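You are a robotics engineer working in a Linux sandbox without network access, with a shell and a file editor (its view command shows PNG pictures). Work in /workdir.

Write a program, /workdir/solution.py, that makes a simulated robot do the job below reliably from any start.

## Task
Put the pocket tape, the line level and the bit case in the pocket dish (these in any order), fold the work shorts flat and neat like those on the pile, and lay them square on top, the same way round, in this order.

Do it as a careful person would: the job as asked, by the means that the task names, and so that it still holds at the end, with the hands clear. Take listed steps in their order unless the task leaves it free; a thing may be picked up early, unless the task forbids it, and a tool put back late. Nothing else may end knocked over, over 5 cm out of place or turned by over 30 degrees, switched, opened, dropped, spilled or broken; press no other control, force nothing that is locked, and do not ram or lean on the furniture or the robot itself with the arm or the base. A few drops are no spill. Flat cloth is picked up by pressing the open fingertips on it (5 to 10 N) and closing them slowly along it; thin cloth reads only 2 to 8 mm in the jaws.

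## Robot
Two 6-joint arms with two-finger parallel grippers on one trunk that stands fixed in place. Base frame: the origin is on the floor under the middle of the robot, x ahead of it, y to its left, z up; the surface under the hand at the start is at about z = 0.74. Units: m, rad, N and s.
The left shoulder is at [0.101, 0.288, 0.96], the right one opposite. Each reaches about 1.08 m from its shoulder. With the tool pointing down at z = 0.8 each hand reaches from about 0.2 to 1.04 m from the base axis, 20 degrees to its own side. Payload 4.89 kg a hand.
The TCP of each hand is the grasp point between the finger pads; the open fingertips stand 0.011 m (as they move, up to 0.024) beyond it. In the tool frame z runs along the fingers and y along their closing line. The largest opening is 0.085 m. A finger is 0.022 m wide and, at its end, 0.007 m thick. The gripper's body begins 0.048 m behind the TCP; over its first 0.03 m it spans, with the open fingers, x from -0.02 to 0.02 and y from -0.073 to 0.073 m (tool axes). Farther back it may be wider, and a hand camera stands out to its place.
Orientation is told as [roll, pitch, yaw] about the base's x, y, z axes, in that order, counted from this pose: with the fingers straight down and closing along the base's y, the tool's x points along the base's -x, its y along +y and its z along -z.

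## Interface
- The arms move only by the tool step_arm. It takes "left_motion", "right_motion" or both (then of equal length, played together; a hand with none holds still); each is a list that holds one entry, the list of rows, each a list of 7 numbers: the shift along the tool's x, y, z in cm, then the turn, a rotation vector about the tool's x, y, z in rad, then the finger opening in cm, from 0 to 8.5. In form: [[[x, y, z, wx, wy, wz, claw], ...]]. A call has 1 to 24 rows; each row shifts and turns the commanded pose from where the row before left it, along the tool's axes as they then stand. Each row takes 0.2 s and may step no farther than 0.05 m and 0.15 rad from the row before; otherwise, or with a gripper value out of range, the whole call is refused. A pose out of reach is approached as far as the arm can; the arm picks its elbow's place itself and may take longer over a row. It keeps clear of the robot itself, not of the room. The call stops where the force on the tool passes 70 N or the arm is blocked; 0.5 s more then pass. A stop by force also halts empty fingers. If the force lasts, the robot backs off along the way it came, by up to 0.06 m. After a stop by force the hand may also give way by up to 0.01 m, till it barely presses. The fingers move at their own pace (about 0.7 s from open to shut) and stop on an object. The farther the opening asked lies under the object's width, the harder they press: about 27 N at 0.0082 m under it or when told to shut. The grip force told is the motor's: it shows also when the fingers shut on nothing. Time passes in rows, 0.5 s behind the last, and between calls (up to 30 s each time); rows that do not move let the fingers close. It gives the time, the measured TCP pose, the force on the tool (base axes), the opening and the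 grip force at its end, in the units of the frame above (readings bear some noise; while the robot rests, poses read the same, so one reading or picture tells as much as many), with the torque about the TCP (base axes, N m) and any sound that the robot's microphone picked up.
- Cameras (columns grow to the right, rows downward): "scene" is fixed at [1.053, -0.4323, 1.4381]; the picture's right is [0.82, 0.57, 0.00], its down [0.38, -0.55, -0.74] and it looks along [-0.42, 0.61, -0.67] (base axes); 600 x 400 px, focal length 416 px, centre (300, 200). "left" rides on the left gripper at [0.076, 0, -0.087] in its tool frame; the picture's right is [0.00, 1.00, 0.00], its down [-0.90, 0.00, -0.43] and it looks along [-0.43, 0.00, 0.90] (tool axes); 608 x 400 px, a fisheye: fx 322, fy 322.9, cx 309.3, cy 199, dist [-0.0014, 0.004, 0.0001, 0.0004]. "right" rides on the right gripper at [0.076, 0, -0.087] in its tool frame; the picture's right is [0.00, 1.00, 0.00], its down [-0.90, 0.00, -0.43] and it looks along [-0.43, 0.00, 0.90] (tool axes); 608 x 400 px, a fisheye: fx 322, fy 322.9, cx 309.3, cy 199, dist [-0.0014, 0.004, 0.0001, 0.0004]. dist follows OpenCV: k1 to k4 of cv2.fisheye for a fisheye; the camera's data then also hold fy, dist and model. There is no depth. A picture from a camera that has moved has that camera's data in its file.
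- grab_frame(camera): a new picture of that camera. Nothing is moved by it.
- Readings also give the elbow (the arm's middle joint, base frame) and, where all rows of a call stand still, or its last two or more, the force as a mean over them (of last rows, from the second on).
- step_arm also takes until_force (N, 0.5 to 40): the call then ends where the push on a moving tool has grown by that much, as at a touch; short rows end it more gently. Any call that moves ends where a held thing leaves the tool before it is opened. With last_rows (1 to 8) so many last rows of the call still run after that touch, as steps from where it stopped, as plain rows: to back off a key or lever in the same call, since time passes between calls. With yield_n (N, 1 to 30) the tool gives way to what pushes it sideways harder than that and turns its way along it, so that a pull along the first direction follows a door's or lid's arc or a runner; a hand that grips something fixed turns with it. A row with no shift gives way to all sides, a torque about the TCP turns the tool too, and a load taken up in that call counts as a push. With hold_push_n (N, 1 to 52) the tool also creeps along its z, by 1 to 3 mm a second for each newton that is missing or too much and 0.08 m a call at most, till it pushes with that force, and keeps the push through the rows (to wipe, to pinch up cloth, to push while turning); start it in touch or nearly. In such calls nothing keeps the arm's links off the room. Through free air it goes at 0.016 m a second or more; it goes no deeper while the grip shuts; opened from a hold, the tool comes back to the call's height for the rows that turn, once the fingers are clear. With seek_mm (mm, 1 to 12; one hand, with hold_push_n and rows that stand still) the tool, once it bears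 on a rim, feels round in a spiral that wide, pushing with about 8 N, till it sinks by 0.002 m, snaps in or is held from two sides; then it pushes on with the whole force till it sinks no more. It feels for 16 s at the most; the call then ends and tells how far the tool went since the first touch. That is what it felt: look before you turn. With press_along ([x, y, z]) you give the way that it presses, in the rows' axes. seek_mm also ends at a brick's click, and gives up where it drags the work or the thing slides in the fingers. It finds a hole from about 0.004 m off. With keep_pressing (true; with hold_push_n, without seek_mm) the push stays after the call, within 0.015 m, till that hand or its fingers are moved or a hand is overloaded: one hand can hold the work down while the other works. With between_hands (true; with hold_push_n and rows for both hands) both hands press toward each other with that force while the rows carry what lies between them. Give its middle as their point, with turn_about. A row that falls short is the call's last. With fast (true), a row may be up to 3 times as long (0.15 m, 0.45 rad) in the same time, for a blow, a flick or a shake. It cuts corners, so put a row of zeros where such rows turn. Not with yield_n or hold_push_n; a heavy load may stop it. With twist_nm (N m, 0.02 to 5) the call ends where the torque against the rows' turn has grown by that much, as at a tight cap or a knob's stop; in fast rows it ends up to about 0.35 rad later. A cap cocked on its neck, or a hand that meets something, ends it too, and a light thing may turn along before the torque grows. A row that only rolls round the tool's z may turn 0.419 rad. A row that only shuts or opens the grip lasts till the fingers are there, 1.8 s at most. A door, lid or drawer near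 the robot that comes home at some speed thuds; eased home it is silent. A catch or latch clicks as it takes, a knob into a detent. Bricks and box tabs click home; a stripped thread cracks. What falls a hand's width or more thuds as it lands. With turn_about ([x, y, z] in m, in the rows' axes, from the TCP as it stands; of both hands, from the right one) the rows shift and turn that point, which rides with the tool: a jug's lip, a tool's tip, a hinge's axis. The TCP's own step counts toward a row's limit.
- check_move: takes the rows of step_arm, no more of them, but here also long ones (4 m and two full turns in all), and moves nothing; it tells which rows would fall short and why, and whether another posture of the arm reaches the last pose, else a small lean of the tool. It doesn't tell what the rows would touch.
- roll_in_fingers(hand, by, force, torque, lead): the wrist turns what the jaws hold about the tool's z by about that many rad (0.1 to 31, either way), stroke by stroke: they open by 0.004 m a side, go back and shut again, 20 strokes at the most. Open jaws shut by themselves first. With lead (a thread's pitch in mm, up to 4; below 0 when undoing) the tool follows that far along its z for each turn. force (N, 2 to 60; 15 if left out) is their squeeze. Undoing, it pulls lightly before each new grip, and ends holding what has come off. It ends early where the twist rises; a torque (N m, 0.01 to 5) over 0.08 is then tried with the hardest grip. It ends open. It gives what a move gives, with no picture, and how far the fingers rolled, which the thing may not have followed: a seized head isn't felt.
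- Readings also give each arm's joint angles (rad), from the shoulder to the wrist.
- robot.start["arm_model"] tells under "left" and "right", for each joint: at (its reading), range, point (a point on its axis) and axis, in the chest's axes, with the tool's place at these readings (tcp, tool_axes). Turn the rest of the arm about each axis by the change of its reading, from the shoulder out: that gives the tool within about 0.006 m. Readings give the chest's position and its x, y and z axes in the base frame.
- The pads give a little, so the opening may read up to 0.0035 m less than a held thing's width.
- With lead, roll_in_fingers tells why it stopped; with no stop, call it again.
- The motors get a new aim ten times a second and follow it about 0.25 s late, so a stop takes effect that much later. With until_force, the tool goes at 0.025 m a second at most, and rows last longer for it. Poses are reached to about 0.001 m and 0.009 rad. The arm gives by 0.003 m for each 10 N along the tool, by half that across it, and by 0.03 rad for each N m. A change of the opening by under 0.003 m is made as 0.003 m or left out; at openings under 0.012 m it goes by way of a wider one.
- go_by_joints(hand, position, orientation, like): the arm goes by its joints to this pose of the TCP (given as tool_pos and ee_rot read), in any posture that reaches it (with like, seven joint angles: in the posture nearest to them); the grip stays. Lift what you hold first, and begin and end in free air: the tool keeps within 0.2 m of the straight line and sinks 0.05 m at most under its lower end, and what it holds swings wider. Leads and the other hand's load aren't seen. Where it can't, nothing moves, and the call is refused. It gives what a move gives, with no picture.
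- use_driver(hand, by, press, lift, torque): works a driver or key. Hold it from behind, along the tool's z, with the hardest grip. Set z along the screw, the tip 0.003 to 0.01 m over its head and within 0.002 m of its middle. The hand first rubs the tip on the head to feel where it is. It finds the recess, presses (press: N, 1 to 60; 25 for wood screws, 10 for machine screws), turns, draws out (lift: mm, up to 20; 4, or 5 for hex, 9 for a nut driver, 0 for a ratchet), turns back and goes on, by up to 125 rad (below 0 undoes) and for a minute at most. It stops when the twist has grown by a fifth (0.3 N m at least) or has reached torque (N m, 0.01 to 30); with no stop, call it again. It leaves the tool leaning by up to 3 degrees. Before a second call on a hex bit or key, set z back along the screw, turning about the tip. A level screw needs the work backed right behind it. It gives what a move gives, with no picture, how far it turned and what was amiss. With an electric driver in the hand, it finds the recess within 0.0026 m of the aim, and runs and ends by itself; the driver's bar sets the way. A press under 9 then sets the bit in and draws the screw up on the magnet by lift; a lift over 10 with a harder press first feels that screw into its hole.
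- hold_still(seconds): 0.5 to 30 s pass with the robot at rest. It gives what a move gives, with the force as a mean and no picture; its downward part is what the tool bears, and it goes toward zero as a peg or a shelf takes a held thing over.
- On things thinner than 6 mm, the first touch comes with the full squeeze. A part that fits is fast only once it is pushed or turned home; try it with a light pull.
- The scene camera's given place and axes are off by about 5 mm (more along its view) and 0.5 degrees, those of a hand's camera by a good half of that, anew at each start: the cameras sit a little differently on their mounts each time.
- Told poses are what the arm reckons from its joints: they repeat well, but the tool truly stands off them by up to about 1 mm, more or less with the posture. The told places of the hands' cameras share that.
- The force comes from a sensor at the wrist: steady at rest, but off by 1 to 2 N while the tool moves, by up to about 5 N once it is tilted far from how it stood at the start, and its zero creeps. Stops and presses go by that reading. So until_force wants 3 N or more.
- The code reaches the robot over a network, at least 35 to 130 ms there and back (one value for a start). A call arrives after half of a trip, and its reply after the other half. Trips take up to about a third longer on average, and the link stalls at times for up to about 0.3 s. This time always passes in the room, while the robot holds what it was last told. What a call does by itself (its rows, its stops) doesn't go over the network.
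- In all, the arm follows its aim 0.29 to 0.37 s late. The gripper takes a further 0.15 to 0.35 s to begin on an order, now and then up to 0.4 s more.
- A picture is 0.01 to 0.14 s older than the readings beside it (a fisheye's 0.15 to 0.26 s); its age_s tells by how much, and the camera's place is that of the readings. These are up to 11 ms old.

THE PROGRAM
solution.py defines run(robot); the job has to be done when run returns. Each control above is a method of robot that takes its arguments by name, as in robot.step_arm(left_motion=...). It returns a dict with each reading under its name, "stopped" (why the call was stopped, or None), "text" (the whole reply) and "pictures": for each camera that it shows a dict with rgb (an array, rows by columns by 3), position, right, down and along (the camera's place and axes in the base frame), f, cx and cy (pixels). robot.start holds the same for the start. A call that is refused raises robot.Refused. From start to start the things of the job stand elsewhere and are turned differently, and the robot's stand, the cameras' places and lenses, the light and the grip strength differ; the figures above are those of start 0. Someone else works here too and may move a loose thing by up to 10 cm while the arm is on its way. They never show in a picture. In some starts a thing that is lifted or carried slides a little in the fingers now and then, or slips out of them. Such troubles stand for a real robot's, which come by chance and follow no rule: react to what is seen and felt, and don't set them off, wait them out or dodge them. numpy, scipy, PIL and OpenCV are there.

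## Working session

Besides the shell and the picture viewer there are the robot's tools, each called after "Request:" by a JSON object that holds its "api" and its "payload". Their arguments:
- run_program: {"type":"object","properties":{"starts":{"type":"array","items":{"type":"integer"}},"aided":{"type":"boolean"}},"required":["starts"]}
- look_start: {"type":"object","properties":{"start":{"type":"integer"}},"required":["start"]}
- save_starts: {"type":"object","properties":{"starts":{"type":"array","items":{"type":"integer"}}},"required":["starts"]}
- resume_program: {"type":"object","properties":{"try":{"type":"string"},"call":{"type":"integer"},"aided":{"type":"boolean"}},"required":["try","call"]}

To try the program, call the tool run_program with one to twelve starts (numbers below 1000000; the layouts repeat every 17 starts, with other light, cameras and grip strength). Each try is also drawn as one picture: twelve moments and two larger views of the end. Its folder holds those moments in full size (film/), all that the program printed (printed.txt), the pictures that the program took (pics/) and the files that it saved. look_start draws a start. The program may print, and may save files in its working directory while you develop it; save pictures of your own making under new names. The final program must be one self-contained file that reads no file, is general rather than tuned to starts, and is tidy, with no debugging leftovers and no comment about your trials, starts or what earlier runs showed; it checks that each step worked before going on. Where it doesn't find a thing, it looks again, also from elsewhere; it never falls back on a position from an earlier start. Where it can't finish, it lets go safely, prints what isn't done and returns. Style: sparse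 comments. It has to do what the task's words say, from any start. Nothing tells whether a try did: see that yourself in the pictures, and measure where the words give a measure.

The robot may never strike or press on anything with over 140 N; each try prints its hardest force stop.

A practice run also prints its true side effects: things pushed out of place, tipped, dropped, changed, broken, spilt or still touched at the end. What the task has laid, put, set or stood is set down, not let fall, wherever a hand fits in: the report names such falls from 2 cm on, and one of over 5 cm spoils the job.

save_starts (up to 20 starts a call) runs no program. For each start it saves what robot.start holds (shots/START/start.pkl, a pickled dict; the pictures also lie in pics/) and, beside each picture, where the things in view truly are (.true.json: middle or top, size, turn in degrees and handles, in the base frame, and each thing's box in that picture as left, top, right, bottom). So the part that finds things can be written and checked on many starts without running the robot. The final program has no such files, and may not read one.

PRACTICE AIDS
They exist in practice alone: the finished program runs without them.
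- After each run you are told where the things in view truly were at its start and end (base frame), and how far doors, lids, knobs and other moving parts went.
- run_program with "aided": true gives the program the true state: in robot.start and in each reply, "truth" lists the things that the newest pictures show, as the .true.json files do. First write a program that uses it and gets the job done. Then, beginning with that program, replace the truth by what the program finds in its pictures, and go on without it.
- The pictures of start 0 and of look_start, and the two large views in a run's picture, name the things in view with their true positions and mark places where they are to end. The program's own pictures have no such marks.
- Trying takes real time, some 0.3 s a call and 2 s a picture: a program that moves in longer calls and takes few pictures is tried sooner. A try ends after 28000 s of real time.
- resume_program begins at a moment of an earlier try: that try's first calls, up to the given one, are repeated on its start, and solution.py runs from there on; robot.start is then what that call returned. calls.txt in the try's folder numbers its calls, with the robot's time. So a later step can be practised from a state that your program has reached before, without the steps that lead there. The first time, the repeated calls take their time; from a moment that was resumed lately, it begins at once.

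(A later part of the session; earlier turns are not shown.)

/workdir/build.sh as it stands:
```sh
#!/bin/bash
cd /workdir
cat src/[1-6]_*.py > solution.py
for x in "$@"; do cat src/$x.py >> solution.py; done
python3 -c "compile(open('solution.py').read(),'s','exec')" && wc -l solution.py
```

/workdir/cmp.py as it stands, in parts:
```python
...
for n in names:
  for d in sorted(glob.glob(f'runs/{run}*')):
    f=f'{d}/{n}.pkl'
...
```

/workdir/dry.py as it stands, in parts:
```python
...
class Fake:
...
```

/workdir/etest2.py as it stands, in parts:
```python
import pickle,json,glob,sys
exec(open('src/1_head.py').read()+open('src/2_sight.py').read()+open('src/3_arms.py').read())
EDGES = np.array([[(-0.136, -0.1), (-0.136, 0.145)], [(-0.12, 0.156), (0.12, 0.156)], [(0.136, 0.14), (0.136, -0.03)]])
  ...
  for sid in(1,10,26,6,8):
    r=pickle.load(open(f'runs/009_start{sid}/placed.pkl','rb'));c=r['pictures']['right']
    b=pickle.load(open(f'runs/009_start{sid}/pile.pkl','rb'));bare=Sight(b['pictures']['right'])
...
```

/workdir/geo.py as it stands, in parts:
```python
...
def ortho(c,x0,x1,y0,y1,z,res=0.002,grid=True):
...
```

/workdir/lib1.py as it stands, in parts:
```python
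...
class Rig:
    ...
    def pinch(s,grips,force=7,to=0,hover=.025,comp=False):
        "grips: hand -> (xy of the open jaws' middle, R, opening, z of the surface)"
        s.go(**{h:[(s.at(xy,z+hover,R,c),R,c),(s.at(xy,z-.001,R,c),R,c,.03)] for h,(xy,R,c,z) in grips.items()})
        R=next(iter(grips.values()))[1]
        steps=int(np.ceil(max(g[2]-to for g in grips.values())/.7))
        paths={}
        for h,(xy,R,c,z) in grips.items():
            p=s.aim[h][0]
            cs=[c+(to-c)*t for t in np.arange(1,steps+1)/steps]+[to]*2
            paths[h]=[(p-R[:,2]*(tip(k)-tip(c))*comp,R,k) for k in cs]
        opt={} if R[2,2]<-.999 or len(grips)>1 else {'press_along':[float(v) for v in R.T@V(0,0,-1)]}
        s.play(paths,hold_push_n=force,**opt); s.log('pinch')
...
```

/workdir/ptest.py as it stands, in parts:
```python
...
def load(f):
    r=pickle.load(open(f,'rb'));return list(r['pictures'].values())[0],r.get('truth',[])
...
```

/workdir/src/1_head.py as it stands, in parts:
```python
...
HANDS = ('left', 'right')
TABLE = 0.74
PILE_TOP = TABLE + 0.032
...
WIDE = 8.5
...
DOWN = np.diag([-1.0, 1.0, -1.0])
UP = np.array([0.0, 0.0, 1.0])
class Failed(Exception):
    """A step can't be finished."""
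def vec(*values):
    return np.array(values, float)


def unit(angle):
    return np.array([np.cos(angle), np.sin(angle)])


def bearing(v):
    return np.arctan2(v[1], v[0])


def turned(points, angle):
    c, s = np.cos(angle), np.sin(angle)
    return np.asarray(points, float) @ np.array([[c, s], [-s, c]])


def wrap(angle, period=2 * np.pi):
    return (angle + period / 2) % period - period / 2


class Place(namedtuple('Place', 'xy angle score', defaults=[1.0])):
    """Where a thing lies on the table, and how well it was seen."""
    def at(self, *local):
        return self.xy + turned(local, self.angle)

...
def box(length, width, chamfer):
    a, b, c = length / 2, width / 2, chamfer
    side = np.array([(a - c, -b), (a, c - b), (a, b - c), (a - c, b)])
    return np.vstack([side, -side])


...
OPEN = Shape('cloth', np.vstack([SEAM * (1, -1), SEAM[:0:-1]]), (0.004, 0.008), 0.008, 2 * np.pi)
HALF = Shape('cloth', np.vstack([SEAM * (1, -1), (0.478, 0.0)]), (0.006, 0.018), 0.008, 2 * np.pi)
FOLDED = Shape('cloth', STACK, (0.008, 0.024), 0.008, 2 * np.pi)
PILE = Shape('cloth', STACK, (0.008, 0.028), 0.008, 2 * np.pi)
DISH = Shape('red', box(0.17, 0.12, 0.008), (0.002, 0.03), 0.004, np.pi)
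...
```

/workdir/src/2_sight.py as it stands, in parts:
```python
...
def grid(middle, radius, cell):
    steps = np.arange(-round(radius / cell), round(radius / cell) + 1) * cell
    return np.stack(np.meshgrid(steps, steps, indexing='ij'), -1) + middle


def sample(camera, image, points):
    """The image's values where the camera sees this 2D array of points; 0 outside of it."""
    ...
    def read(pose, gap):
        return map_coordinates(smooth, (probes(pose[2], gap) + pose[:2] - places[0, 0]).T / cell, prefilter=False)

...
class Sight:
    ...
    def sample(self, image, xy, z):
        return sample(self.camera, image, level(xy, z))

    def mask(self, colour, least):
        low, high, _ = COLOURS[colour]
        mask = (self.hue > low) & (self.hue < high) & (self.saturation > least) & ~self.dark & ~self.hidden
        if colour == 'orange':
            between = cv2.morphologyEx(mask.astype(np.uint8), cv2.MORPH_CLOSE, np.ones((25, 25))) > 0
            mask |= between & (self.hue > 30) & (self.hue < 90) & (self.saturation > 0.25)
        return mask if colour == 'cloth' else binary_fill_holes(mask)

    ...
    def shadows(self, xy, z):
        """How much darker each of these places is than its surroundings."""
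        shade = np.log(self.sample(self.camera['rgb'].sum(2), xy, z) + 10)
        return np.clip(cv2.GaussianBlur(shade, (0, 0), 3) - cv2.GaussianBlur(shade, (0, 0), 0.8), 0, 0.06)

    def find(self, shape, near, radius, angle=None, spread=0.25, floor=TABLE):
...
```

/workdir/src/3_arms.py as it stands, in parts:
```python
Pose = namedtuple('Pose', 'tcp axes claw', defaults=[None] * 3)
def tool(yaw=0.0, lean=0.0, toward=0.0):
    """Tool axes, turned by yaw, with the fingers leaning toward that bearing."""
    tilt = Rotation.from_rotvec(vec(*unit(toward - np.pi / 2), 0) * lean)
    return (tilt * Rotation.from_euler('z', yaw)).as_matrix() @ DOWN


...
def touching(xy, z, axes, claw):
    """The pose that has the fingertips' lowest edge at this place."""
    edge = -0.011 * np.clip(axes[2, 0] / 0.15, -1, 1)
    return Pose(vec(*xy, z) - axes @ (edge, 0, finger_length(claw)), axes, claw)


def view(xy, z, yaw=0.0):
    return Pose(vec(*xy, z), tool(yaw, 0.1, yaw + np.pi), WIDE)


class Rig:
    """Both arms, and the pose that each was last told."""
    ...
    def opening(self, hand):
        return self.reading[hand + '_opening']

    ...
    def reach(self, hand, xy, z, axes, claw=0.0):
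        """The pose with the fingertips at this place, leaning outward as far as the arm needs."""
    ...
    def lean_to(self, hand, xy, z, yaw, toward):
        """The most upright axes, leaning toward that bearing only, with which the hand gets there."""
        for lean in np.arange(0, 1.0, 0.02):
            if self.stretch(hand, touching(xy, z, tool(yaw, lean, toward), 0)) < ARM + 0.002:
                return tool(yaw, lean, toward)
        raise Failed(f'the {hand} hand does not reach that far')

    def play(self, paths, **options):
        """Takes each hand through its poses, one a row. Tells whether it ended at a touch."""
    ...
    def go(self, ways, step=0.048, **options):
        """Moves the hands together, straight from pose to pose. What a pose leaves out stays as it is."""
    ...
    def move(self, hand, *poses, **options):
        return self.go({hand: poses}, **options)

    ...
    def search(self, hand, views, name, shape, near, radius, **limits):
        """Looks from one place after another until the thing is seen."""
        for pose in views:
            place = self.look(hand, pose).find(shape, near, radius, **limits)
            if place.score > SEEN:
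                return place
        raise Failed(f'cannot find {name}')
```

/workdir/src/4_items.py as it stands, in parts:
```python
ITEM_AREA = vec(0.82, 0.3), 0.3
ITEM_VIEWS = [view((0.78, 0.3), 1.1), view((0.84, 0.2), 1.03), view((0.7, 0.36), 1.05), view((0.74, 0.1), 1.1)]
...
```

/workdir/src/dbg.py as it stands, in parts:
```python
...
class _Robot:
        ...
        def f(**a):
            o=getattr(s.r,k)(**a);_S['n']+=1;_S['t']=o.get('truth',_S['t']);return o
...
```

View /workdir/v/a.png

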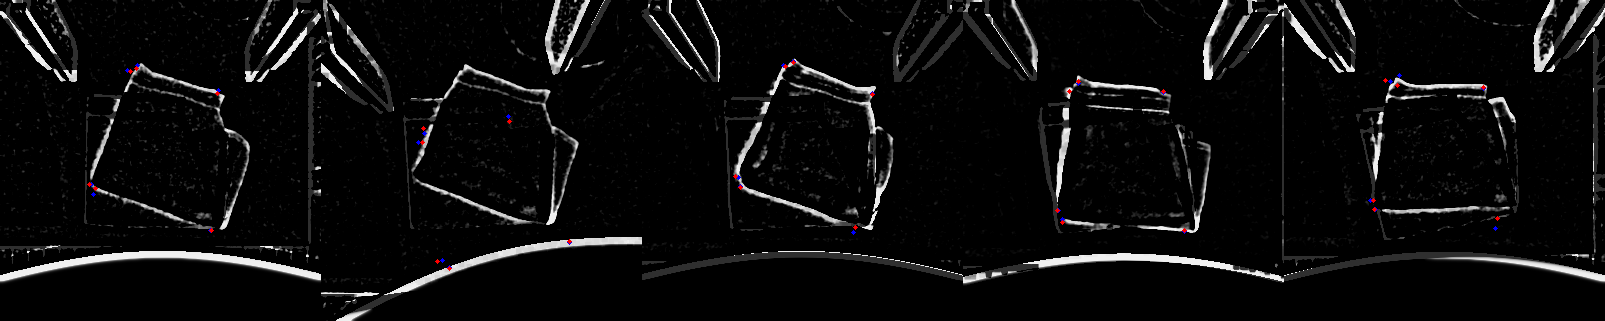

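```bash
cd /workdir && python3 - <<'E'
s=open('src/2_sight.py').read()
s=s.replace('''        """How much darker each of these places is than its surroundings."""
        shade = np.log(self.sample(self.camera['rgb'].sum(2), xy, z) + 10)
        return np.clip(cv2.GaussianBlur(shade, (0, 0), 3) - cv2.GaussianBlur(shade, (0, 0), 0.8), 0, 0.06)
''','''        """From 0 to 1, how much darker the cloth is at these places than around them."""
        shade = np.log(self.sample(self.camera['rgb'].sum(2), xy, z) + 10)
        lines = np.clip((cv2.GaussianBlur(shade, (0, 0), 3) - cv2.GaussianBlur(shade, (0, 0), 0.8)) / 0.06, 0, 1)
        return lines * cv2.dilate(self.sample(self.mask('cloth', 0.1), xy, z), np.ones((3, 3)))
''')
open('src/2_sight.py','w').write(s)
E
cat > src/5_cloth.py <<'E'


SHORTS_VIEWS = [view((0.76, -0.15), 1.17), view((0.8, -0.05), 1.08), view((0.8, -0.3), 1.1)]
PILE_VIEWS = [view((0.78, -0.67), 1.1), view((0.7, -0.75), 1.1), view((0.8, -0.52), 1.1)]
FOLD_AT = 0.21
SECOND = (7, 0.022)
AHEAD = 0.055
EDGES = np.array([[(-0.136, -0.1), (-0.136, 0.145)], [(-0.12, 0.156), (0.12, 0.156)], [(0.136, 0.14), (0.136, -0.03)]])


def pinch(rig, hand, xy, z, axes, claw, force, to=0.0, hover=0.025):
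    """Presses the open fingertips on the cloth and closes them slowly along it."""
    rig.move(hand, touching(xy, z + hover, axes, claw), touching(xy, z - 0.001, axes, claw))
    openings = [*np.linspace(claw, to, int(np.ceil((claw - to) / 0.7)) + 1)[1:], to, to]
    down = {} if axes[2, 2] < -0.999 else {'press_along': (-UP @ axes).tolist()}
    rig.play({hand: [rig.aim[hand]._replace(claw=opening) for opening in openings]}, hold_push_n=force, **down)


def take(rig, hand, xy, z, axes, claw, force, least, hover=0.025):
    """Pinches until the jaws hold all the layers."""
    for more in (0, 2, 4):
        pinch(rig, hand, xy, z, axes, claw, force + more, hover=hover)
        if rig.opening(hand) >= least:
            return
        rig.move(hand, Pose(claw=claw / 2), Pose(claw=claw), touching(xy, z + hover, axes, claw))
    raise Failed('the fingers do not get hold of the cloth')


def release(rig, hands, way, stroke=0.03):
    """Opens slowly and draws the fingers out along the way, which smooths the pinched ridge."""
    ways = {}
    for hand in hands:
        tips, axes = rig.tips(hand), rig.aim[hand].axes
        ways[hand] = [Pose(claw=1.5), Pose(claw=3)] + [
            rig.reach(hand, tips[:2] + way * stroke * part, tips[2] + rise, axes, 3)
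            for part, rise in ((0.33, 0.002), (0.67, 0.004), (1, 0.008), (1, 0.06))]
    rig.go(ways)


def carry_ridge(rig, half, stations, step=0.04):
    """Takes a ridge of cloth, held at both ends, through stations (middle, height, angle, each hand's axes on it)."""
    rig.go({hand: [rig.reach(hand, middle + side * half * unit(angle), z, tool(angle) @ DOWN @ grips[hand])
                   for middle, z, angle, grips in stations]
            for hand, side in zip(HANDS, (-1, 1))}, step)


def fold_lengthwise(rig, shorts, dish):
    """Lifts the shorts by their middle line, so that the halves hang together, and drapes them over the table's edge."""
    angle, along = shorts.angle, 0.45
    while np.linalg.norm(shorts.at(along, 0) - rig.shoulder['right'][:2]) > 1.055:
        along -= 0.005
    hem, waist, half = shorts.at(0.04, 0), shorts.at(along, 0), (along - 0.04) / 2
    upright, aside = tool(angle), tool(angle, 0.6, angle - np.pi / 2)
    forward = rig.lean_to('right', waist, TABLE + 0.004, angle, angle)
    rig.go({'left': [touching(hem, TABLE + 0.18, upright, WIDE), touching(hem, TABLE + 0.08, upright, WIDE)],
            'right': [Pose(vec(*shorts.at(0.26, -0.25), TABLE + 0.16), forward, 6)]})

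    # The first stroke draws both legs together, the second takes them.
    pinch(rig, 'left', hem, TABLE + 0.004, upright, WIDE, 6, to=2)
    rig.move('left', Pose(vec(*hem, TABLE + 0.045)), Pose(claw=7), Pose())
    take(rig, 'left', hem, TABLE + 0.004, upright, 7, 8, 0.003, hover=0.015)
    rig.go({'left': [rig.reach('left', hem, TABLE + 0.03, aside)],
            'right': [Pose(vec(*shorts.at(0.33, -0.12), TABLE + 0.1))]})
    take(rig, 'right', waist, TABLE + 0.004, forward, 6, 8, 0.0055)

    laid, middle = -1.3, (hem + waist) / 2
    way = unit(laid + np.pi / 2)
    end = vec(0.865, min(middle[1] + 0.05, min(dish.at(*corner)[1] for corner in DISH.outline) - 0.26))
    start, hung = end - 0.4 * way, middle - (0.14, 0)
    low = {'left': tool(-angle) @ DOWN @ aside, 'right': tool(-angle) @ DOWN @ forward}
    rising, high = {**low, 'right': tool(0, 0.3)}, {'left': tool(), 'right': tool(0, 0.3)}
    carry_ridge(rig, half, [(middle - (0.04, 0), TABLE + 0.09, angle, low),
                            (middle - (0.08, 0), TABLE + 0.19, angle / 2 - 0.25, rising),
                            (hung, TABLE + 0.3, -0.6, rising)]
                + [(hung + (start - hung) * t, TABLE + 0.32, -0.6 + (laid + 0.6) * t, high) for t in (0.33, 0.66, 1)])
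    carry_ridge(rig, half, [(start + way * far, TABLE + height, laid, high)
                            for far, height in ((0, 0.14), (0.1, 0.14), (0.27, 0.06), (0.37, 0.017), (0.4, 0.017))])
    release(rig, HANDS, way, 0.07)
    rig.move('left', Pose(vec(0.72, 0.2, 0.95), tool(-1.2), WIDE))
    views = [view((0.76, end[1] - 0.09), 1.1), view((0.8, end[1] - 0.16), 1.05)]
    return rig.search('right', views, 'the shorts folded in half', HALF, end - 0.245 * unit(laid), 0.08, angle=laid - 0.09)


def fold_across(rig, half, pile):
    """Lifts the shorts across their middle and lays them down with the waist on top. The right hand keeps hold."""
    inner, outer, angle = half.at(FOLD_AT, -0.035), half.at(FOLD_AT, -0.255), half.angle - np.pi / 2
    axes = {'left': rig.lean_to('left', inner, TABLE + 0.008, angle, angle + np.pi),
            'right': tool(angle + np.pi, 0.5, angle + np.pi)}
    rig.go({'left': [Pose(vec(0.72, 0.15, 0.92), tool(-2), 7), touching(inner, TABLE + 0.08, axes['left'], 7)],
            'right': [Pose(vec(0.55, -0.3, 0.9), axes['right'], 7), touching(outer, TABLE + 0.08, axes['right'], 7)]})
    for hand, xy in zip(HANDS, (inner, outer)):
        take(rig, hand, xy, TABLE + 0.008, axes[hand], 7, 10, 0.006)

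    heading = HEADING
    laid, way = heading - np.pi / 2, -unit(heading)
    grip = vec(LAY_X, pile.xy[1] + LAY_Y)
    end = grip - 0.11 * unit(laid)
    start, hung = end - 0.27 * way, vec(0.76, inner[1] + 0.03)
    low = {'left': tool(), 'right': tool(np.pi, 0.5, np.pi)}
    high = {'left': tool(0, 0.2), 'right': tool(np.pi)}
    carry_ridge(rig, 0.11, [((inner + outer) / 2, TABLE + 0.07, angle, low), (hung, TABLE + 0.18, angle + 0.4, low),
                            (hung, TABLE + 0.28, angle + 0.9, low)]
                + [(hung + (start - hung) * t, TABLE + 0.29, angle + 0.9 + (laid - angle - 0.9) * t, high)
                   for t in (0.33, 0.66, 1)])
    carry_ridge(rig, 0.11, [(start + way * 0.27 * t, TABLE + 0.29 - 0.265 * min(1, t / 0.87), laid, high)
                            for t in np.linspace(0, 1, 7)[1:]], 0.035)
    release(rig, ['left'], way)
    expected = grip - turned(CORNER, heading)
    sight = rig.look('left', Pose(vec(0.66, 0.0, 0.95), tool(-0.6), WIDE), Pose(vec(0.7, -0.06, 1.08), tool(-0.6, 0.1, -0.6)))
    sight.find(FOLDED, expected, 0.05, heading)
    return Place(expected, heading)


HEADING, LAY_X, LAY_Y = 0.95, 0.9, 0.33
CORNER = vec(-0.102, -0.0865)
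MIDDLE = vec(-0.018, 0.022)


def towing_path(start, goal, grip, count):
    """Places through which the shorts slide from start to goal when pulled at grip, and how far the way bends."""
    arm = MIDDLE - grip
    pivot = MIDDLE + arm * 0.009 / (arm @ arm)
    way = goal.at(*pivot) - start.at(*pivot)
    t = (np.arange(count) + 0.5) / count

    def headings(bend, t):
        return start.angle + wrap(goal.angle - start.angle) * t + bend * np.sin(np.pi * t)

    def steps(bend):
        return -unit(headings(bend, t) + bearing(arm)).T

    bend = min(np.arange(-1.2, 1.2, 0.005), key=lambda b: abs(wrap(bearing(steps(b).sum(0)) - bearing(way))))
    track = start.at(*pivot) + np.cumsum(steps(bend), 0) * np.linalg.norm(way) / np.linalg.norm(steps(bend).sum(0))
    return [Place(xy - turned(pivot, angle), angle) for xy, angle in zip(track, headings(bend, t + 0.5 / count))], bend


def tow(rig, path, grip, height, yaw):
    """Pulls the shorts along the path, sets the held edge down on the pile and lets go."""
    heights = np.minimum(height, PILE_TOP + 0.021 + 0.009 * np.arange(len(path))[::-1])
    rig.move('right', *(rig.reach('right', place.at(*grip), z, tool(min(place.angle + yaw, 2.6)))
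                        for place, z in zip(path, heights)), step=0.035)
    release(rig, ['right'], -unit(path[-1].angle))


def find_on_pile(sight, bare, guess):
    """The shorts' place on the pile and their fold, from the edges that the bare pile did not show."""
    places = grid(guess.xy, 0.32, 0.002)
    before = cv2.dilate(bare.shadows(places, PILE_TOP + 0.012), np.ones((5, 5)))
    lines = np.clip(sight.shadows(places, PILE_TOP + 0.012) - 0.6 * before, 0, 1)

    def strength(ends, plan):
        points = ends[..., :1, :] + np.linspace(0, 1, 40)[:, None] * np.diff(ends, axis=-2)
        return map_coordinates(plan, np.moveaxis(points - places[0, 0], -1, 0) / 0.002, order=1).mean(-1)

    shifts = grid(guess.xy, 0.05, 0.005).reshape(-1, 1, 1, 2)
    rough = np.concatenate([turned(EDGES, guess.angle + turn) + shifts for turn in np.arange(-0.3, 0.31, 0.03)])
    rough = rough[np.sqrt(strength(rough, cv2.GaussianBlur(lines, (0, 0), 3))).sum(-1).argmax()]
    edges = []
    for ends, slack in zip(rough, (0.03, 0.025, 0.02)):
        tries = ends + grid((0, 0), slack, 0.001).reshape(-1, 2, 1) * unit(bearing(ends[1] - ends[0]) + np.pi / 2)
        edges.append(tries[strength(tries, lines).argmax()])
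    edges = np.array(edges)

    def misfit(pose):
        local = Place(pose[:2], pose[2]).local(edges)
        return np.square(vec(*(local - EDGES)[::2, :, 0].ravel(), *(local - EDGES)[1, :, 1])).sum()

    pose = minimize(misfit, [*guess.xy, guess.angle], tol=1e-9).x
    return Place(pose[:2], pose[2], strength(edges, lines).min()), edges


def lay_on_pile(rig, folded, pile, bare, above):
    goal = Place(pile.at(AHEAD, 0), pile.angle)
    path, _ = towing_path(folded, goal, CORNER, 14)
    tow(rig, [folded] + path, CORNER, TABLE + 0.065, np.pi / 2)
    for _ in range(2):
        shorts, edges = find_on_pile(rig.look('right', Pose(rig.aim['right'].tcp + 0.05 * UP), above), bare, goal)
        print(pile.local(shorts.xy).round(3), round(shorts.angle - pile.angle, 3), round(shorts.score, 2), pile.local(edges).round(3).tolist())
        if _: return
        claw, inset = SECOND
        fold = shorts.local(edges[0])
        grips = [vec(np.interp(y, *fold.T[::-1]) + inset, y) for y in np.arange(-0.085, 0.115, 0.01)]
        grip = min(grips, key=lambda g: abs(towing_path(shorts, pile, g, 4)[1]))
        path, bend = towing_path(shorts, pile, grip, 4)
        print('grip', grip.round(3), round(bend, 2))
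        axes = tool(shorts.angle + np.pi / 2)
        take(rig, 'right', shorts.at(*grip), PILE_TOP + 0.017, axes, claw, 8, 0.005, hover=0.05)
        tow(rig, [shorts] + path, grip, PILE_TOP + 0.028, np.pi / 2)
        goal = pile
E
cat > src/dev.py <<'E'


STARTS={0: [0.6207, -0.1125, 1.003], 1: [0.5535, -0.0879, 1.063], 2: [0.5427, -0.1396, 1.0581], 3: [0.5559, -0.072, 1.0467], 4: [0.5798, -0.1825, 1.0523], 5: [0.5769, -0.1675, 1.0774], 6: [0.5548, -0.0822, 1.0051], 7: [0.6248, -0.1624, 1.0106], 8: [0.5597, -0.0344, 1.0411], 9: [0.5439, -0.1354, 1.0801], 10: [0.6124, -0.1851, 0.9992], 11: [0.538, -0.1576, 1.0026], 12: [0.625, -0.1224, 1.0605], 13: [0.6671, -0.1818, 1.0077], 14: [0.5437, -0.1366, 1.0286], 15: [0.5453, -0.1312, 0.9735], 16: [0.5595, -0.0357, 1.0602]}
def _main(robot):
    sid=[k for k,v in STARTS.items() if np.allclose(robot.start['right_tool_pos'],v,atol=2e-3)][0]
    if sid%2: globals()['SECOND']=(5,.014)
    rig=Rig(robot)
    tcp = rig.aim['left'].tcp
    rig.move('left', Pose(vec(max(tcp[0], 0.35), min(tcp[1], 0.33), tcp[2])))
    dish=rig.search('left',ITEM_VIEWS,'dish',DISH,*ITEM_AREA)
    pile=rig.search('right',PILE_VIEWS,'pile',PILE,vec(.8,-.67),.25)
    above=view(pile.xy,1.1);bare=rig.look('right',above);pile=bare.find(PILE,pile.xy,.03,pile.angle)
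    shorts=rig.search('right',SHORTS_VIEWS,'shorts',OPEN,vec(.66,-.15),.2,angle=0,spread=.6)
    half=fold_lengthwise(rig,shorts,dish)
    folded=fold_across(rig,half,pile)
    lay_on_pile(rig,folded,pile,bare,above)
E
cat > dry2.py <<'E'
"offline reach / clearance check of the cloth steps with made-up sightings"
import sys,io,contextlib
from dry import *
src=''.join(open(f'/workdir/src/{f}').read() for f in sorted(os.listdir('/workdir/src')) if f[0].isdigit())
CASES={1:(.755,-.673,-1),4:(.86,-.70,3),6:(.798,-.65,7),7:(.79,-.70,-17),8:(.77,-.62,12),10:(.87,-.69,5),2:(.80,-.72,12),16:(.86,-.62,-15)}
def one(sid,main):
    G={};exec(src,G);Place=G['Place'];vec=G['vec']
    r=Fake(sid);yc=[t for t in r.start['truth'] if t['name']=='work shorts'][0]['neck'][1]
    x,y,a=CASES[sid];pile=Place(vec(x,y),np.radians(a))
    class S:
        def find(s,shape,near,radius,angle=None,spread=0,floor=0):
            if shape is G['OPEN']: return Place(vec(.62,yc),0.)
            if shape is G['PILE']: return pile
            if shape is G['DISH']: return Place(vec(.92,yc+.43),0.)
            return Place(near,angle or 0.)
    def look(self,hand,*poses):
        if poses: self.move(hand,*poses,G['Pose']())
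        return S()
    G['Rig'].look=look
    G['find_on_pile']=lambda s,b,g:(Place(g.xy+(0,.015),g.angle+.08),np.array([[g.at(*p) for p in e] for e in G['EDGES']]))
    st=r.step_arm
    def step(**k):
        o=st(**k);o['left_opening']=max(.007,o['left_opening']);o['right_opening']=max(.007,o['right_opening']);return o
    r.step_arm=step
    exec(open(main).read(),G);o=io.StringIO()
    try:
        with contextlib.redirect_stdout(o): G['_main'](r)
    finally: print('==',sid,round(r.t),'s',r.n,'calls',*['\n  '+l for l in o.getvalue().splitlines() if l.startswith(('!!','grip'))])
for sid in map(int,sys.argv[1:] or CASES): one(sid,'/workdir/src/dev.py')
E
python3 dry2.py
```

```text
== 1 94 s 37 calls 
  grip [-0.123 -0.015] -0.02
== 4 95 s 37 calls 
  !! call 4 {'right': (0.028, 2, [0.86, -0.7, 1.1], [-0.49, 1.08, 0.03, 1.08, 1.61, -0.49])} clear [0.463, 0.0, 0.0, 0.0] low 0.41 
  !! call 5 {'right': (0.016, 0, [0.85, -0.65, 1.11], [-0.44, 1.06, 0.03, 1.04, 1.61, -0.44])} clear [0.359, 4.0, 5.0, 11.0] low 0.416 
  !! call 32 {'right': (0.028, 14, [0.86, -0.7, 1.1], [-0.49, 1.08, 0.03, 1.08, 1.61, -0.49])} clear [0.376, 5.0, 0.0, 13.0] low 0.211 
  grip [-0.116 -0.015] -0.05 
  !! call 33 {'right': (0.017, 0, [0.86, -0.7, 1.08], [-0.49, 1.1, 0.03, 1.09, 1.62, -0.63])} clear [0.376, 5.0, 0.0, 0.0] low 0.115 
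  !! call 37 {'right': (0.028, 14, [0.86, -0.7, 1.1], [-0.49, 1.08, 0.03, 1.08, 1.61, -0.49])} clear [0.376, 5.0, 0.0, 13.0] low 0.211
== 6 94 s 36 calls 
  grip [-0.117 -0.015] -0.06
== 7 94 s 37 calls 
  grip [-0.119 -0.015] -0.0
== 8 95 s 37 calls 
  grip [-0.118 -0.005] 0.07
== 10 96 s 37 calls 
  !! call 4 {'right': (0.032, 2, [0.87, -0.69, 1.1], [-0.47, 1.08, 0.03, 1.1, 1.61, -0.47])} clear [0.462, 0.0, 0.0, 0.0] low 0.41 
  !! call 5 {'right': (0.02, 0, [0.86, -0.64, 1.11], [-0.43, 1.06, 0.03, 1.05, 1.61, -0.43])} clear [0.359, 4.0, 5.0, 11.0] low 0.416 
  !! call 32 {'right': (0.033, 14, [0.87, -0.69, 1.1], [-0.47, 1.08, 0.03, 1.1, 1.61, -0.47])} clear [0.371, 5.0, 0.0, 13.0] low 0.211 
  grip [-0.117 -0.015] -0.06 
  !! call 33 {'right': (0.022, 0, [0.87, -0.69, 1.08], [-0.47, 1.1, 0.03, 1.1, 1.61, -0.61])} clear [0.371, 5.0, 0.0, 0.0] low 0.115 
  !! call 37 {'right': (0.033, 14, [0.87, -0.69, 1.1], [-0.47, 1.08, 0.03, 1.1, 1.61, -0.47])} clear [0.371, 5.0, 0.0, 13.0] low 0.211
== 2 95 s 36 calls 
  grip [-0.118 -0.005] 0.07
== 16 96 s 38 calls 
  !! call 4 {'right': (0.013, 2, [0.86, -0.62, 1.1], [-0.4, 1.07, 0.03, 1.04, 1.61, -0.4])} clear [0.457, 0.0, 0.0, 1.0] low 0.41 
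  !! call 5 {'right': (0.004, 0, [0.85, -0.58, 1.11], [-0.35, 1.05, 0.03, 1.0, 1.6, -0.35])} clear [0.359, 4.0, 5.0, 10.0] low 0.416 
  !! call 33 {'right': (0.013, 12, [0.86, -0.62, 1.1], [-0.4, 1.07, 0.03, 1.04, 1.61, -0.4])} clear [0.345, 5.0, 0.0, 11.0] low 0.211 
  grip [-0.112 -0.015] -0.03 
  !! call 38 {'right': (0.013, 12, [0.86, -0.62, 1.1], [-0.4, 1.07, 0.03, 1.04, 1.61, -0.4])} clear [0.345, 5.0, 0.0, 11.0] low 0.211
```

```bash
cd /workdir && sed -i "s/above=view(pile.xy,1.1)/above=rig.reach('right',pile.xy-(.01,0),1.09,tool(0,.1,np.pi),WIDE)/" src/dev.py && python3 dry2.py 4 10 16 && ./build.sh dbg dev
```

```text
== 4 95 s 37 calls 
  grip [-0.116 -0.015] -0.05
== 10 96 s 37 calls 
  grip [-0.117 -0.015] -0.06
== 16 96 s 38 calls 
  grip [-0.112 -0.015] -0.03
722 solution.py
```

Request:
{"api": "run_program", "payload": {"starts": [1,4,6,7,8,10], "aided": true}}

```text
start 1: the program crashed; ended at 130 s after 47 calls; force stops 0; side effects: ws pile is still touched; picture: runs/011_start1/film.png
truly, at the start (base frame, m): pocket tape middle [0.722, 0.221, 0.752], turned 10.0 degrees; dish top [0.869, 0.304, 0.744], turned -72.0 degrees; line level middle [0.711, 0.303, 0.749], turned -30.0 degrees; bit case middle [0.737, 0.435, 0.749], turned 79.0 degrees; work shorts middle [0.858, -0.14, 0.743], its own corners (two of the hem, then the upper outer ends) [[0.62, 0.177, 0.747], [0.62, -0.457, 0.746], [1.1, -0.338, 0.747], [1.099, 0.055, 0.751]], the middle of its top edge [1.1, -0.14, 0.742], 100% lying open; pocket dish middle [0.869, 0.304, 0.755], turned -72.0 degrees
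truly, at the end (base frame, m): pocket tape middle [0.722, 0.221, 0.752], turned 10.0 degrees; dish top [0.869, 0.304, 0.744], turned -72.0 degrees; line level middle [0.711, 0.303, 0.749], turned -30.0 degrees; bit case middle [0.737, 0.435, 0.749], turned 79.0 degrees; work shorts middle [0.817, -0.672, 0.775], its own corners (two of the hem, then the upper outer ends) [[0.866, -0.853, 0.742], [0.84, -0.843, 0.742], [0.95, -0.756, 0.756], [0.939, -0.754, 0.744]], the middle of its top edge [0.977, -0.567, 0.744], 30% lying open; folded shorts middle [0.755, -0.673, 0.762], turned -91.0 degrees; folded shorts middle [0.761, -0.679, 0.747], turned -93.0 degrees
[ 0.028 -0.01 ] -0.19 0.04 [[[-0.133, -0.081], [-0.085, 0.159]], [[-0.055, 0.163], [0.181, 0.121]], [[0.193, 0.103], [0.167, -0.065]]]
grip [-0.129  0.085] -0.03
Traceback (most recent call last):
  File "solution.py", line 706, in run
    (globals().get('_main') or _run)(r)
    ~~~~~~~~~~~~~~~~~~~~~~~~~~~~~~~~^^^
  File "solution.py", line 722, in _main
    lay_on_pile(rig,folded,pile,bare,above)
    ~~~~~~~~~~~^^^^^^^^^^^^^^^^^^^^^^^^^^^^
  File "solution.py", line 665, in lay_on_pile
    take(rig, 'right', shorts.at(*grip), PILE_TOP + 0.017, axes, claw, 8, 0.005, hover=0.05)
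    ~~~~^^^^^^^^^^^^^^^^^^^^^^^^^^^^^^^^^^^^^^^^^^^^^^^^^^^^^^^^^^^^^^^^^^^^^^^^^^^^^^^^^^^^
  File "solution.py", line 500, in take
    pinch(rig, hand, xy, z, axes, claw, force + more, hover=hover)
    ~~~~~^^^^^^^^^^^^^^^^^^^^^^^^^^^^^^^^^^^^^^^^^^^^^^^^^^^^^^^^^
  File "solution.py", line 494, in pinch
    rig.play({hand: [rig.aim[hand]._replace(claw=opening) for opening in openings]}, hold_push_n=force, **down)
    ~~~~~~~~^^^^^^^^^^^^^^^^^^^^^^^^^^^^^^^^^^^^^^^^^^^^^^^^^^^^^^^^^^^^^^^^^^^^^^^^^^^^^^^^^^^^^^^^^^^^^^^^^^^
  File "solution.py", line 698, in _play2
    try: return _play(self,paths,**o)
                ~~~~~^^^^^^^^^^^^^^^^
  File "solution.py", line 309, in play
    raise Failed(stopped or 'an arm fell short of its aim')
<run_path>.Failed: stopped in row 7 (right hand): the held thing left the tool; the commanded pose is now the measured one

start 4: the program crashed; ended at 131 s after 48 calls; force stops 0; side effects: none; picture: runs/011_start4/film.png
truly, at the start (base frame, m): pocket tape middle [0.755, 0.159, 0.752], turned -57.0 degrees; dish top [0.953, 0.234, 0.744], turned -118.0 degrees; line level middle [0.739, 0.356, 0.749], turned -77.0 degrees; bit case middle [0.649, 0.212, 0.749], turned -86.0 degrees; work shorts middle [0.858, -0.19, 0.743], its own corners (two of the hem, then the upper outer ends) [[0.62, 0.127, 0.747], [0.62, -0.507, 0.746], [1.1, -0.388, 0.747], [1.099, 0.005, 0.751]], the middle of its top edge [1.1, -0.19, 0.742], 100% lying open; pocket dish middle [0.953, 0.234, 0.755], turned -118.0 degrees
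truly, at the end (base frame, m): pocket tape middle [0.755, 0.159, 0.752], turned -57.0 degrees; dish top [0.953, 0.234, 0.744], turned -118.0 degrees; line level middle [0.739, 0.356, 0.749], turned -77.0 degrees; bit case middle [0.649, 0.212, 0.749], turned -86.0 degrees; work shorts middle [0.941, -0.665, 0.776], its own corners (two of the hem, then the upper outer ends) [[1.018, -0.832, 0.743], [0.978, -0.836, 0.743], [1.067, -0.75, 0.76], [1.058, -0.748, 0.745]], the middle of its top edge [1.096, -0.563, 0.746], 29% lying open; folded shorts middle [0.867, -0.666, 0.764], turned -88.0 degrees; folded shorts middle [0.874, -0.671, 0.748], turned -91.0 degrees
[ 0.023 -0.012] -0.251 0.05 [[[-0.135, -0.09], [-0.099, 0.152]], [[-0.051, 0.18], [0.178, 0.097]], [[0.195, 0.094], [0.163, -0.073]]]
grip [-0.134  0.105] -0.14
Traceback (most recent call last):
  File "solution.py", line 706, in run
    (globals().get('_main') or _run)(r)
    ~~~~~~~~~~~~~~~~~~~~~~~~~~~~~~~~^^^
  File "solution.py", line 722, in _main
    lay_on_pile(rig,folded,pile,bare,above)
    ~~~~~~~~~~~^^^^^^^^^^^^^^^^^^^^^^^^^^^^
  File "solution.py", line 665, in lay_on_pile
    take(rig, 'right', shorts.at(*grip), PILE_TOP + 0.017, axes, claw, 8, 0.005, hover=0.05)
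    ~~~~^^^^^^^^^^^^^^^^^^^^^^^^^^^^^^^^^^^^^^^^^^^^^^^^^^^^^^^^^^^^^^^^^^^^^^^^^^^^^^^^^^^^
  File "solution.py", line 504, in take
    raise Failed('the fingers do not get hold of the cloth')
<run_path>.Failed: the fingers do not get hold of the cloth

start 6: the program crashed; ended at 134 s after 47 calls; force stops 0; side effects: none; picture: runs/011_start6/film.png
truly, at the start (base frame, m): pocket tape middle [0.858, 0.43, 0.752], turned -127.0 degrees; dish top [0.901, 0.25, 0.744], turned -83.0 degrees; line level middle [0.747, 0.335, 0.749], turned 70.0 degrees; bit case middle [0.624, 0.287, 0.749], turned 172.0 degrees; work shorts middle [0.858, -0.14, 0.743], its own corners (two of the hem, then the upper outer ends) [[0.62, 0.177, 0.747], [0.62, -0.457, 0.746], [1.1, -0.338, 0.747], [1.099, 0.055, 0.751]], the middle of its top edge [1.1, -0.14, 0.742], 100% lying open
truly, at the end (base frame, m): pocket tape middle [0.858, 0.43, 0.752], turned -127.0 degrees; dish top [0.901, 0.25, 0.744], turned -83.0 degrees; line level middle [0.747, 0.335, 0.749], turned 70.0 degrees; bit case middle [0.624, 0.287, 0.749], turned 172.0 degrees; work shorts middle [0.866, -0.643, 0.776], its own corners (two of the hem, then the upper outer ends) [[0.937, -0.814, 0.742], [0.914, -0.814, 0.741], [1.005, -0.714, 0.756], [0.994, -0.706, 0.743]], the middle of its top edge [1.013, -0.522, 0.746], 29% lying open; folded shorts middle [0.798, -0.65, 0.764], turned -83.0 degrees; folded shorts middle [0.805, -0.655, 0.748], turned -85.0 degrees
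[ 0.02  -0.012] -0.244 0.04 [[[-0.145, -0.072], [-0.093, 0.168]], [[-0.045, 0.171], [0.185, 0.103]], [[0.194, 0.092], [0.166, -0.076]]]
grip [-0.131  0.105] -0.22
Traceback (most recent call last):
  File "solution.py", line 706, in run
    (globals().get('_main') or _run)(r)
    ~~~~~~~~~~~~~~~~~~~~~~~~~~~~~~~~^^^
  File "solution.py", line 722, in _main
    lay_on_pile(rig,folded,pile,bare,above)
    ~~~~~~~~~~~^^^^^^^^^^^^^^^^^^^^^^^^^^^^
  File "solution.py", line 665, in lay_on_pile
    take(rig, 'right', shorts.at(*grip), PILE_TOP + 0.017, axes, claw, 8, 0.005, hover=0.05)
    ~~~~^^^^^^^^^^^^^^^^^^^^^^^^^^^^^^^^^^^^^^^^^^^^^^^^^^^^^^^^^^^^^^^^^^^^^^^^^^^^^^^^^^^^
  File "solution.py", line 504, in take
    raise Failed('the fingers do not get hold of the cloth')
<run_path>.Failed: the fingers do not get hold of the cloth

start 7: the program crashed; ended at 124 s after 41 calls; force stops 0; side effects: ws pile is still touched; picture: runs/011_start7/film.png
truly, at the start (base frame, m): pocket tape middle [0.685, 0.25, 0.752], turned 74.0 degrees; dish top [0.893, 0.253, 0.744], turned -65.0 degrees; line level middle [0.724, 0.326, 0.749], turned -10.0 degrees; bit case middle [0.62, 0.162, 0.749], turned 69.0 degrees; work shorts middle [0.858, -0.19, 0.743], its own corners (two of the hem, then the upper outer ends) [[0.62, 0.127, 0.746], [0.62, -0.507, 0.746], [1.1, -0.388, 0.747], [1.099, 0.005, 0.75]], the middle of its top edge [1.1, -0.19, 0.742], 100% lying open; pocket dish middle [0.893, 0.253, 0.755], turned -65.0 degrees
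truly, at the end (base frame, m): pocket tape middle [0.685, 0.25, 0.752], turned 74.0 degrees; dish top [0.893, 0.253, 0.744], turned -65.0 degrees; line level middle [0.724, 0.326, 0.749], turned -10.0 degrees; bit case middle [0.62, 0.162, 0.749], turned 69.0 degrees; work shorts middle [0.863, -0.756, 0.774], its own corners (two of the hem, then the upper outer ends) [[0.857, -0.939, 0.742], [0.839, -0.937, 0.741], [0.943, -0.885, 0.757], [0.938, -0.871, 0.742]], the middle of its top edge [1.048, -0.721, 0.747], 29% lying open; folded shorts middle [0.8, -0.722, 0.762], turned -107.0 degrees; folded shorts middle [0.805, -0.729, 0.747], turned -109.0 degrees
[ 0.016 -0.025] -0.348 0.04 [[[-0.155, -0.078], [-0.078, 0.155]], [[-0.038, 0.164], [0.185, 0.076]], [[0.199, 0.064], [0.151, -0.099]]]
grip [-0.135  0.105] -0.81
Traceback (most recent call last):
  File "solution.py", line 706, in run
    (globals().get('_main') or _run)(r)
    ~~~~~~~~~~~~~~~~~~~~~~~~~~~~~~~~^^^
  File "solution.py", line 722, in _main
    lay_on_pile(rig,folded,pile,bare,above)
    ~~~~~~~~~~~^^^^^^^^^^^^^^^^^^^^^^^^^^^^
  File "solution.py", line 665, in lay_on_pile
    take(rig, 'right', shorts.at(*grip), PILE_TOP + 0.017, axes, claw, 8, 0.005, hover=0.05)
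    ~~~~^^^^^^^^^^^^^^^^^^^^^^^^^^^^^^^^^^^^^^^^^^^^^^^^^^^^^^^^^^^^^^^^^^^^^^^^^^^^^^^^^^^^
  File "solution.py", line 500, in take
    pinch(rig, hand, xy, z, axes, claw, force + more, hover=hover)
    ~~~~~^^^^^^^^^^^^^^^^^^^^^^^^^^^^^^^^^^^^^^^^^^^^^^^^^^^^^^^^^
  File "solution.py", line 494, in pinch
    rig.play({hand: [rig.aim[hand]._replace(claw=opening) for opening in openings]}, hold_push_n=force, **down)
    ~~~~~~~~^^^^^^^^^^^^^^^^^^^^^^^^^^^^^^^^^^^^^^^^^^^^^^^^^^^^^^^^^^^^^^^^^^^^^^^^^^^^^^^^^^^^^^^^^^^^^^^^^^^
  File "solution.py", line 698, in _play2
    try: return _play(self,paths,**o)
                ~~~~~^^^^^^^^^^^^^^^^
  File "solution.py", line 309, in play
    raise Failed(stopped or 'an arm fell short of its aim')
<run_path>.Failed: stopped in row 5 (right hand): the held thing left the tool; the commanded pose is now the measured one

start 8: the program ran to its end; ended at 123 s after 45 calls; force stops 0; side effects: none; picture: runs/011_start8/film.png
truly, at the start (base frame, m): pocket tape middle [0.652, 0.387, 0.752], turned 39.0 degrees; dish top [0.959, 0.355, 0.744], turned -72.0 degrees; line level middle [0.772, 0.4, 0.749], turned -32.0 degrees; bit case middle [0.725, 0.302, 0.749], turned -115.0 degrees; work shorts middle [0.858, -0.09, 0.743], its own corners (two of the hem, then the upper outer ends) [[0.62, 0.227, 0.747], [0.62, -0.407, 0.746], [1.1, -0.288, 0.747], [1.099, 0.105, 0.751]], the middle of its top edge [1.1, -0.09, 0.742], 100% lying open
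truly, at the end (base frame, m): pocket tape middle [0.652, 0.387, 0.752], turned 39.0 degrees; dish top [0.959, 0.355, 0.744], turned -72.0 degrees; line level middle [0.772, 0.4, 0.749], turned -32.0 degrees; bit case middle [0.725, 0.302, 0.749], turned -115.0 degrees; work shorts middle [0.76, -0.603, 0.782], its own corners (two of the hem, then the upper outer ends) [[0.883, -0.744, 0.784], [0.876, -0.746, 0.773], [0.91, -0.639, 0.793], [0.915, -0.621, 0.779]], the middle of its top edge [0.877, -0.451, 0.792], 29% lying open; folded shorts middle [0.773, -0.626, 0.764], turned -78.0 degrees; folded shorts middle [0.781, -0.63, 0.748], turned -80.0 degrees
[ 0.061 -0.011] -0.17 0.37 [[[-0.075, -0.091], [-0.036, 0.151]], [[-0.046, 0.172], [0.189, 0.119]], [[0.203, 0.109], [0.176, -0.058]]]
grip [-0.099  0.045] -0.07
[ 0.002 -0.   ] 0.024 0.32 [[[-0.133, -0.104], [-0.132, 0.141]], [[-0.124, 0.147], [0.115, 0.164]], [[0.137, 0.144], [0.134, -0.026]]]

start 10: the program ran to its end; ended at 143 s after 48 calls; force stops 0; side effects: none; picture: runs/011_start10/film.png
truly, at the start (base frame, m): pocket tape middle [0.637, 0.377, 0.752], turned 68.0 degrees; dish top [0.849, 0.261, 0.744], turned -117.0 degrees; line level middle [0.624, 0.256, 0.749], turned 88.0 degrees; bit case middle [0.68, 0.188, 0.749], turned 18.0 degrees; work shorts middle [0.858, -0.19, 0.743], its own corners (two of the hem, then the upper outer ends) [[0.62, 0.127, 0.747], [0.62, -0.507, 0.746], [1.1, -0.388, 0.747], [1.099, 0.005, 0.751]], the middle of its top edge [1.1, -0.19, 0.742], 100% lying open
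truly, at the end (base frame, m): pocket tape middle [0.637, 0.377, 0.752], turned 68.0 degrees; dish top [0.849, 0.261, 0.744], turned -117.0 degrees; line level middle [0.624, 0.256, 0.749], turned 88.0 degrees; bit case middle [0.68, 0.188, 0.749], turned 18.0 degrees; work shorts middle [0.876, -0.669, 0.781], its own corners (two of the hem, then the upper outer ends) [[0.977, -0.831, 0.743], [0.956, -0.835, 0.741], [0.997, -0.709, 0.804], [1.021, -0.706, 0.763]], the middle of its top edge [0.995, -0.526, 0.784], 30% lying open; folded shorts middle [0.859, -0.684, 0.764], turned -86.0 degrees; folded shorts middle [0.866, -0.689, 0.748], turned -89.0 degrees
[ 0.041 -0.017] -0.238 0.03 [[[-0.102, -0.081], [-0.051, 0.159]], [[-0.044, 0.171], [0.185, 0.101]], [[0.195, 0.086], [0.158, -0.08]]]
grip [-0.107  0.085] 0.04
[ 0.016 -0.007] 0.019 0.35 [[[-0.113, -0.123], [-0.111, 0.123]], [[-0.12, 0.148], [0.12, 0.15]], [[0.139, 0.141], [0.145, -0.029]]]
```

```bash
cd /workdir && cat > vw.py <<'E'
"vw.py RUN WHO[:k],.. box res z : ortho views of the logged pictures; box 'pile' centres on the pile"
import pickle,cv2,numpy as np,sys,glob,os,re
from geo import *
run,names=sys.argv[1],sys.argv[2].split(',')
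res=float(sys.argv[4]) if len(sys.argv)>4 else .002
z=float(sys.argv[5]) if len(sys.argv)>5 else .748
ims=[];D=sorted(glob.glob(f'runs/{run}*'),key=lambda d:(d[:8],int(re.findall(r'\d+',d)[1])))
for n in names:
  n,_,k=n.partition(':');k=int(k or -1)
  for d in D:
    R=[pickle.load(open(f,'rb')) for f in sorted(glob.glob(d+'/c*.pkl'))]
    P=[t for r in R for t in r['truth'] if t['name']=='folded shorts']
    R=[r for r in R if n in r['who']]
    if sys.argv[3]=='pile':
        x,y=P[0]['centre'][:2];box=(x-.22,x+.28,y-.26,y+.24)
    else: box=eval(sys.argv[3])
    try: im=ortho(list(R[k]['pictures'].values())[0],*box,z,res)
    except IndexError: im=np.zeros((len(np.arange(box[1],box[0],-res)),len(np.arange(box[3],box[2],-res)),3),np.uint8)
    cv2.putText(im,d[5:]+' '+n,(25,12),0,.4,(0,0,255),1); ims.append(im)
h,w=min(i.shape[0] for i in ims),min(i.shape[1] for i in ims);ims=[i[:h,:w] for i in ims]
nc=min(len(ims),max(1,1700//w))
while len(ims)%nc: ims.append(ims[0]*0)
cv2.imwrite('v/a.png',np.vstack([np.hstack(ims[i:i+nc]) for i in range(0,len(ims),nc)]))
E
python3 vw.py 011 lay_on:0,lay_on:1 pile .0018 .78; for s in 1 4 6 7 8 10; do echo == $s; grep -E "pinch.*op[0-9]\.|find (HALF|FOLDED)" runs/011_start$s/log.txt | cut -c1-75; done
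```

```text
== 1
15 30.6 pinch l[0.657, -0.139, 0.766] F7.1 op3.6 
18 39.6 pinch r[1.063, -0.141, 0.769] F7.4 op8.3 
    find HALF [0.8639 0.156 ] -1.405 0.97
29 74.1 pinch r[0.649, -0.094, 0.771] F9.9 op9.1 
    find FOLDED [ 0.8865 -0.2097] 0.98 0.96
41 114.3 pinch r[0.674, -0.575, 0.793] F8.7 op0.0 
44 122.5 pinch r[0.671, -0.574, 0.792] F9.7 op0.0 
47 129.8 pinch r[0.672, -0.574, 0.794] F4.2 op0.8 stopped in row 7 (right h
== 4
15 30.7 pinch l[0.657, -0.193, 0.767] F8.5 op3.7 
18 37.6 pinch r[1.066, -0.194, 0.768] F8.3 op7.5 
    find HALF [0.8602 0.0938] -1.389 0.92
27 66.3 pinch l[0.869, -0.119, 0.77] F10.1 op8.5 
29 71.4 pinch r[0.651, -0.16, 0.77] F8.5 op6.8 
    find FOLDED [ 0.8819 -0.2084] 1.027 0.74
41 110.4 pinch r[0.782, -0.551, 0.792] F7.7 op0.0 
44 119.8 pinch r[0.782, -0.549, 0.792] F9.9 op0.0 
47 128.7 pinch r[0.782, -0.549, 0.792] F11.6 op0.0 
== 6
15 31.0 pinch l[0.663, -0.142, 0.767] F7.1 op3.6 
18 45.2 pinch r[1.069, -0.142, 0.768] F8.1 op7.9 
    find HALF [0.8625 0.158 ] -1.394 0.97
27 72.5 pinch l[0.872, -0.054, 0.769] F9.0 op8.9 
29 80.7 pinch r[0.651, -0.094, 0.769] F9.1 op8.9 
    find FOLDED [ 0.8876 -0.1901] 0.963 0.91
40 113.6 pinch r[0.707, -0.541, 0.792] F4.1 op0.0 
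43 123.7 pinch r[0.705, -0.538, 0.792] F9.3 op0.0 
46 132.0 pinch r[0.705, -0.539, 0.791] F11.3 op0.0 
== 7
15 36.0 pinch l[0.663, -0.187, 0.766] F7.8 op4.8 
18 50.9 pinch r[1.07, -0.187, 0.769] F7.9 op8.5 
    find HALF [0.8703 0.1078] -1.402 0.78
27 79.7 pinch l[0.877, -0.106, 0.77] F10.4 op8.7 
29 86.5 pinch r[0.658, -0.141, 0.771] F10.7 op8.7 
    find FOLDED [ 0.8917 -0.2683] 0.994 0.78
== 8
15 33.5 pinch l[0.66, -0.09, 0.767] F8.0 op7.2 
18 45.6 pinch r[1.054, -0.088, 0.767] F8.9 op6.5 
    find HALF [0.8597 0.209 ] -1.39 0.99
27 72.6 pinch l[0.862, -0.004, 0.769] F10.1 op8.8 
    find FOLDED [ 0.8864 -0.1625] 0.946 0.76
== 10
15 34.9 pinch l[0.657, -0.191, 0.766] F8.3 op6.0 
18 44.4 pinch r[1.067, -0.194, 0.769] F9.1 op8.8 
    find HALF [0.8587 0.1011] -1.399 0.99
    find FOLDED [ 0.8835 -0.2235] 1.023 0.84
41 120.3 pinch r[0.81, -0.599, 0.805] F8.0 op1.2 
44 134.5 pinch r[0.81, -0.597, 0.802] F9.6 op6.4 
```

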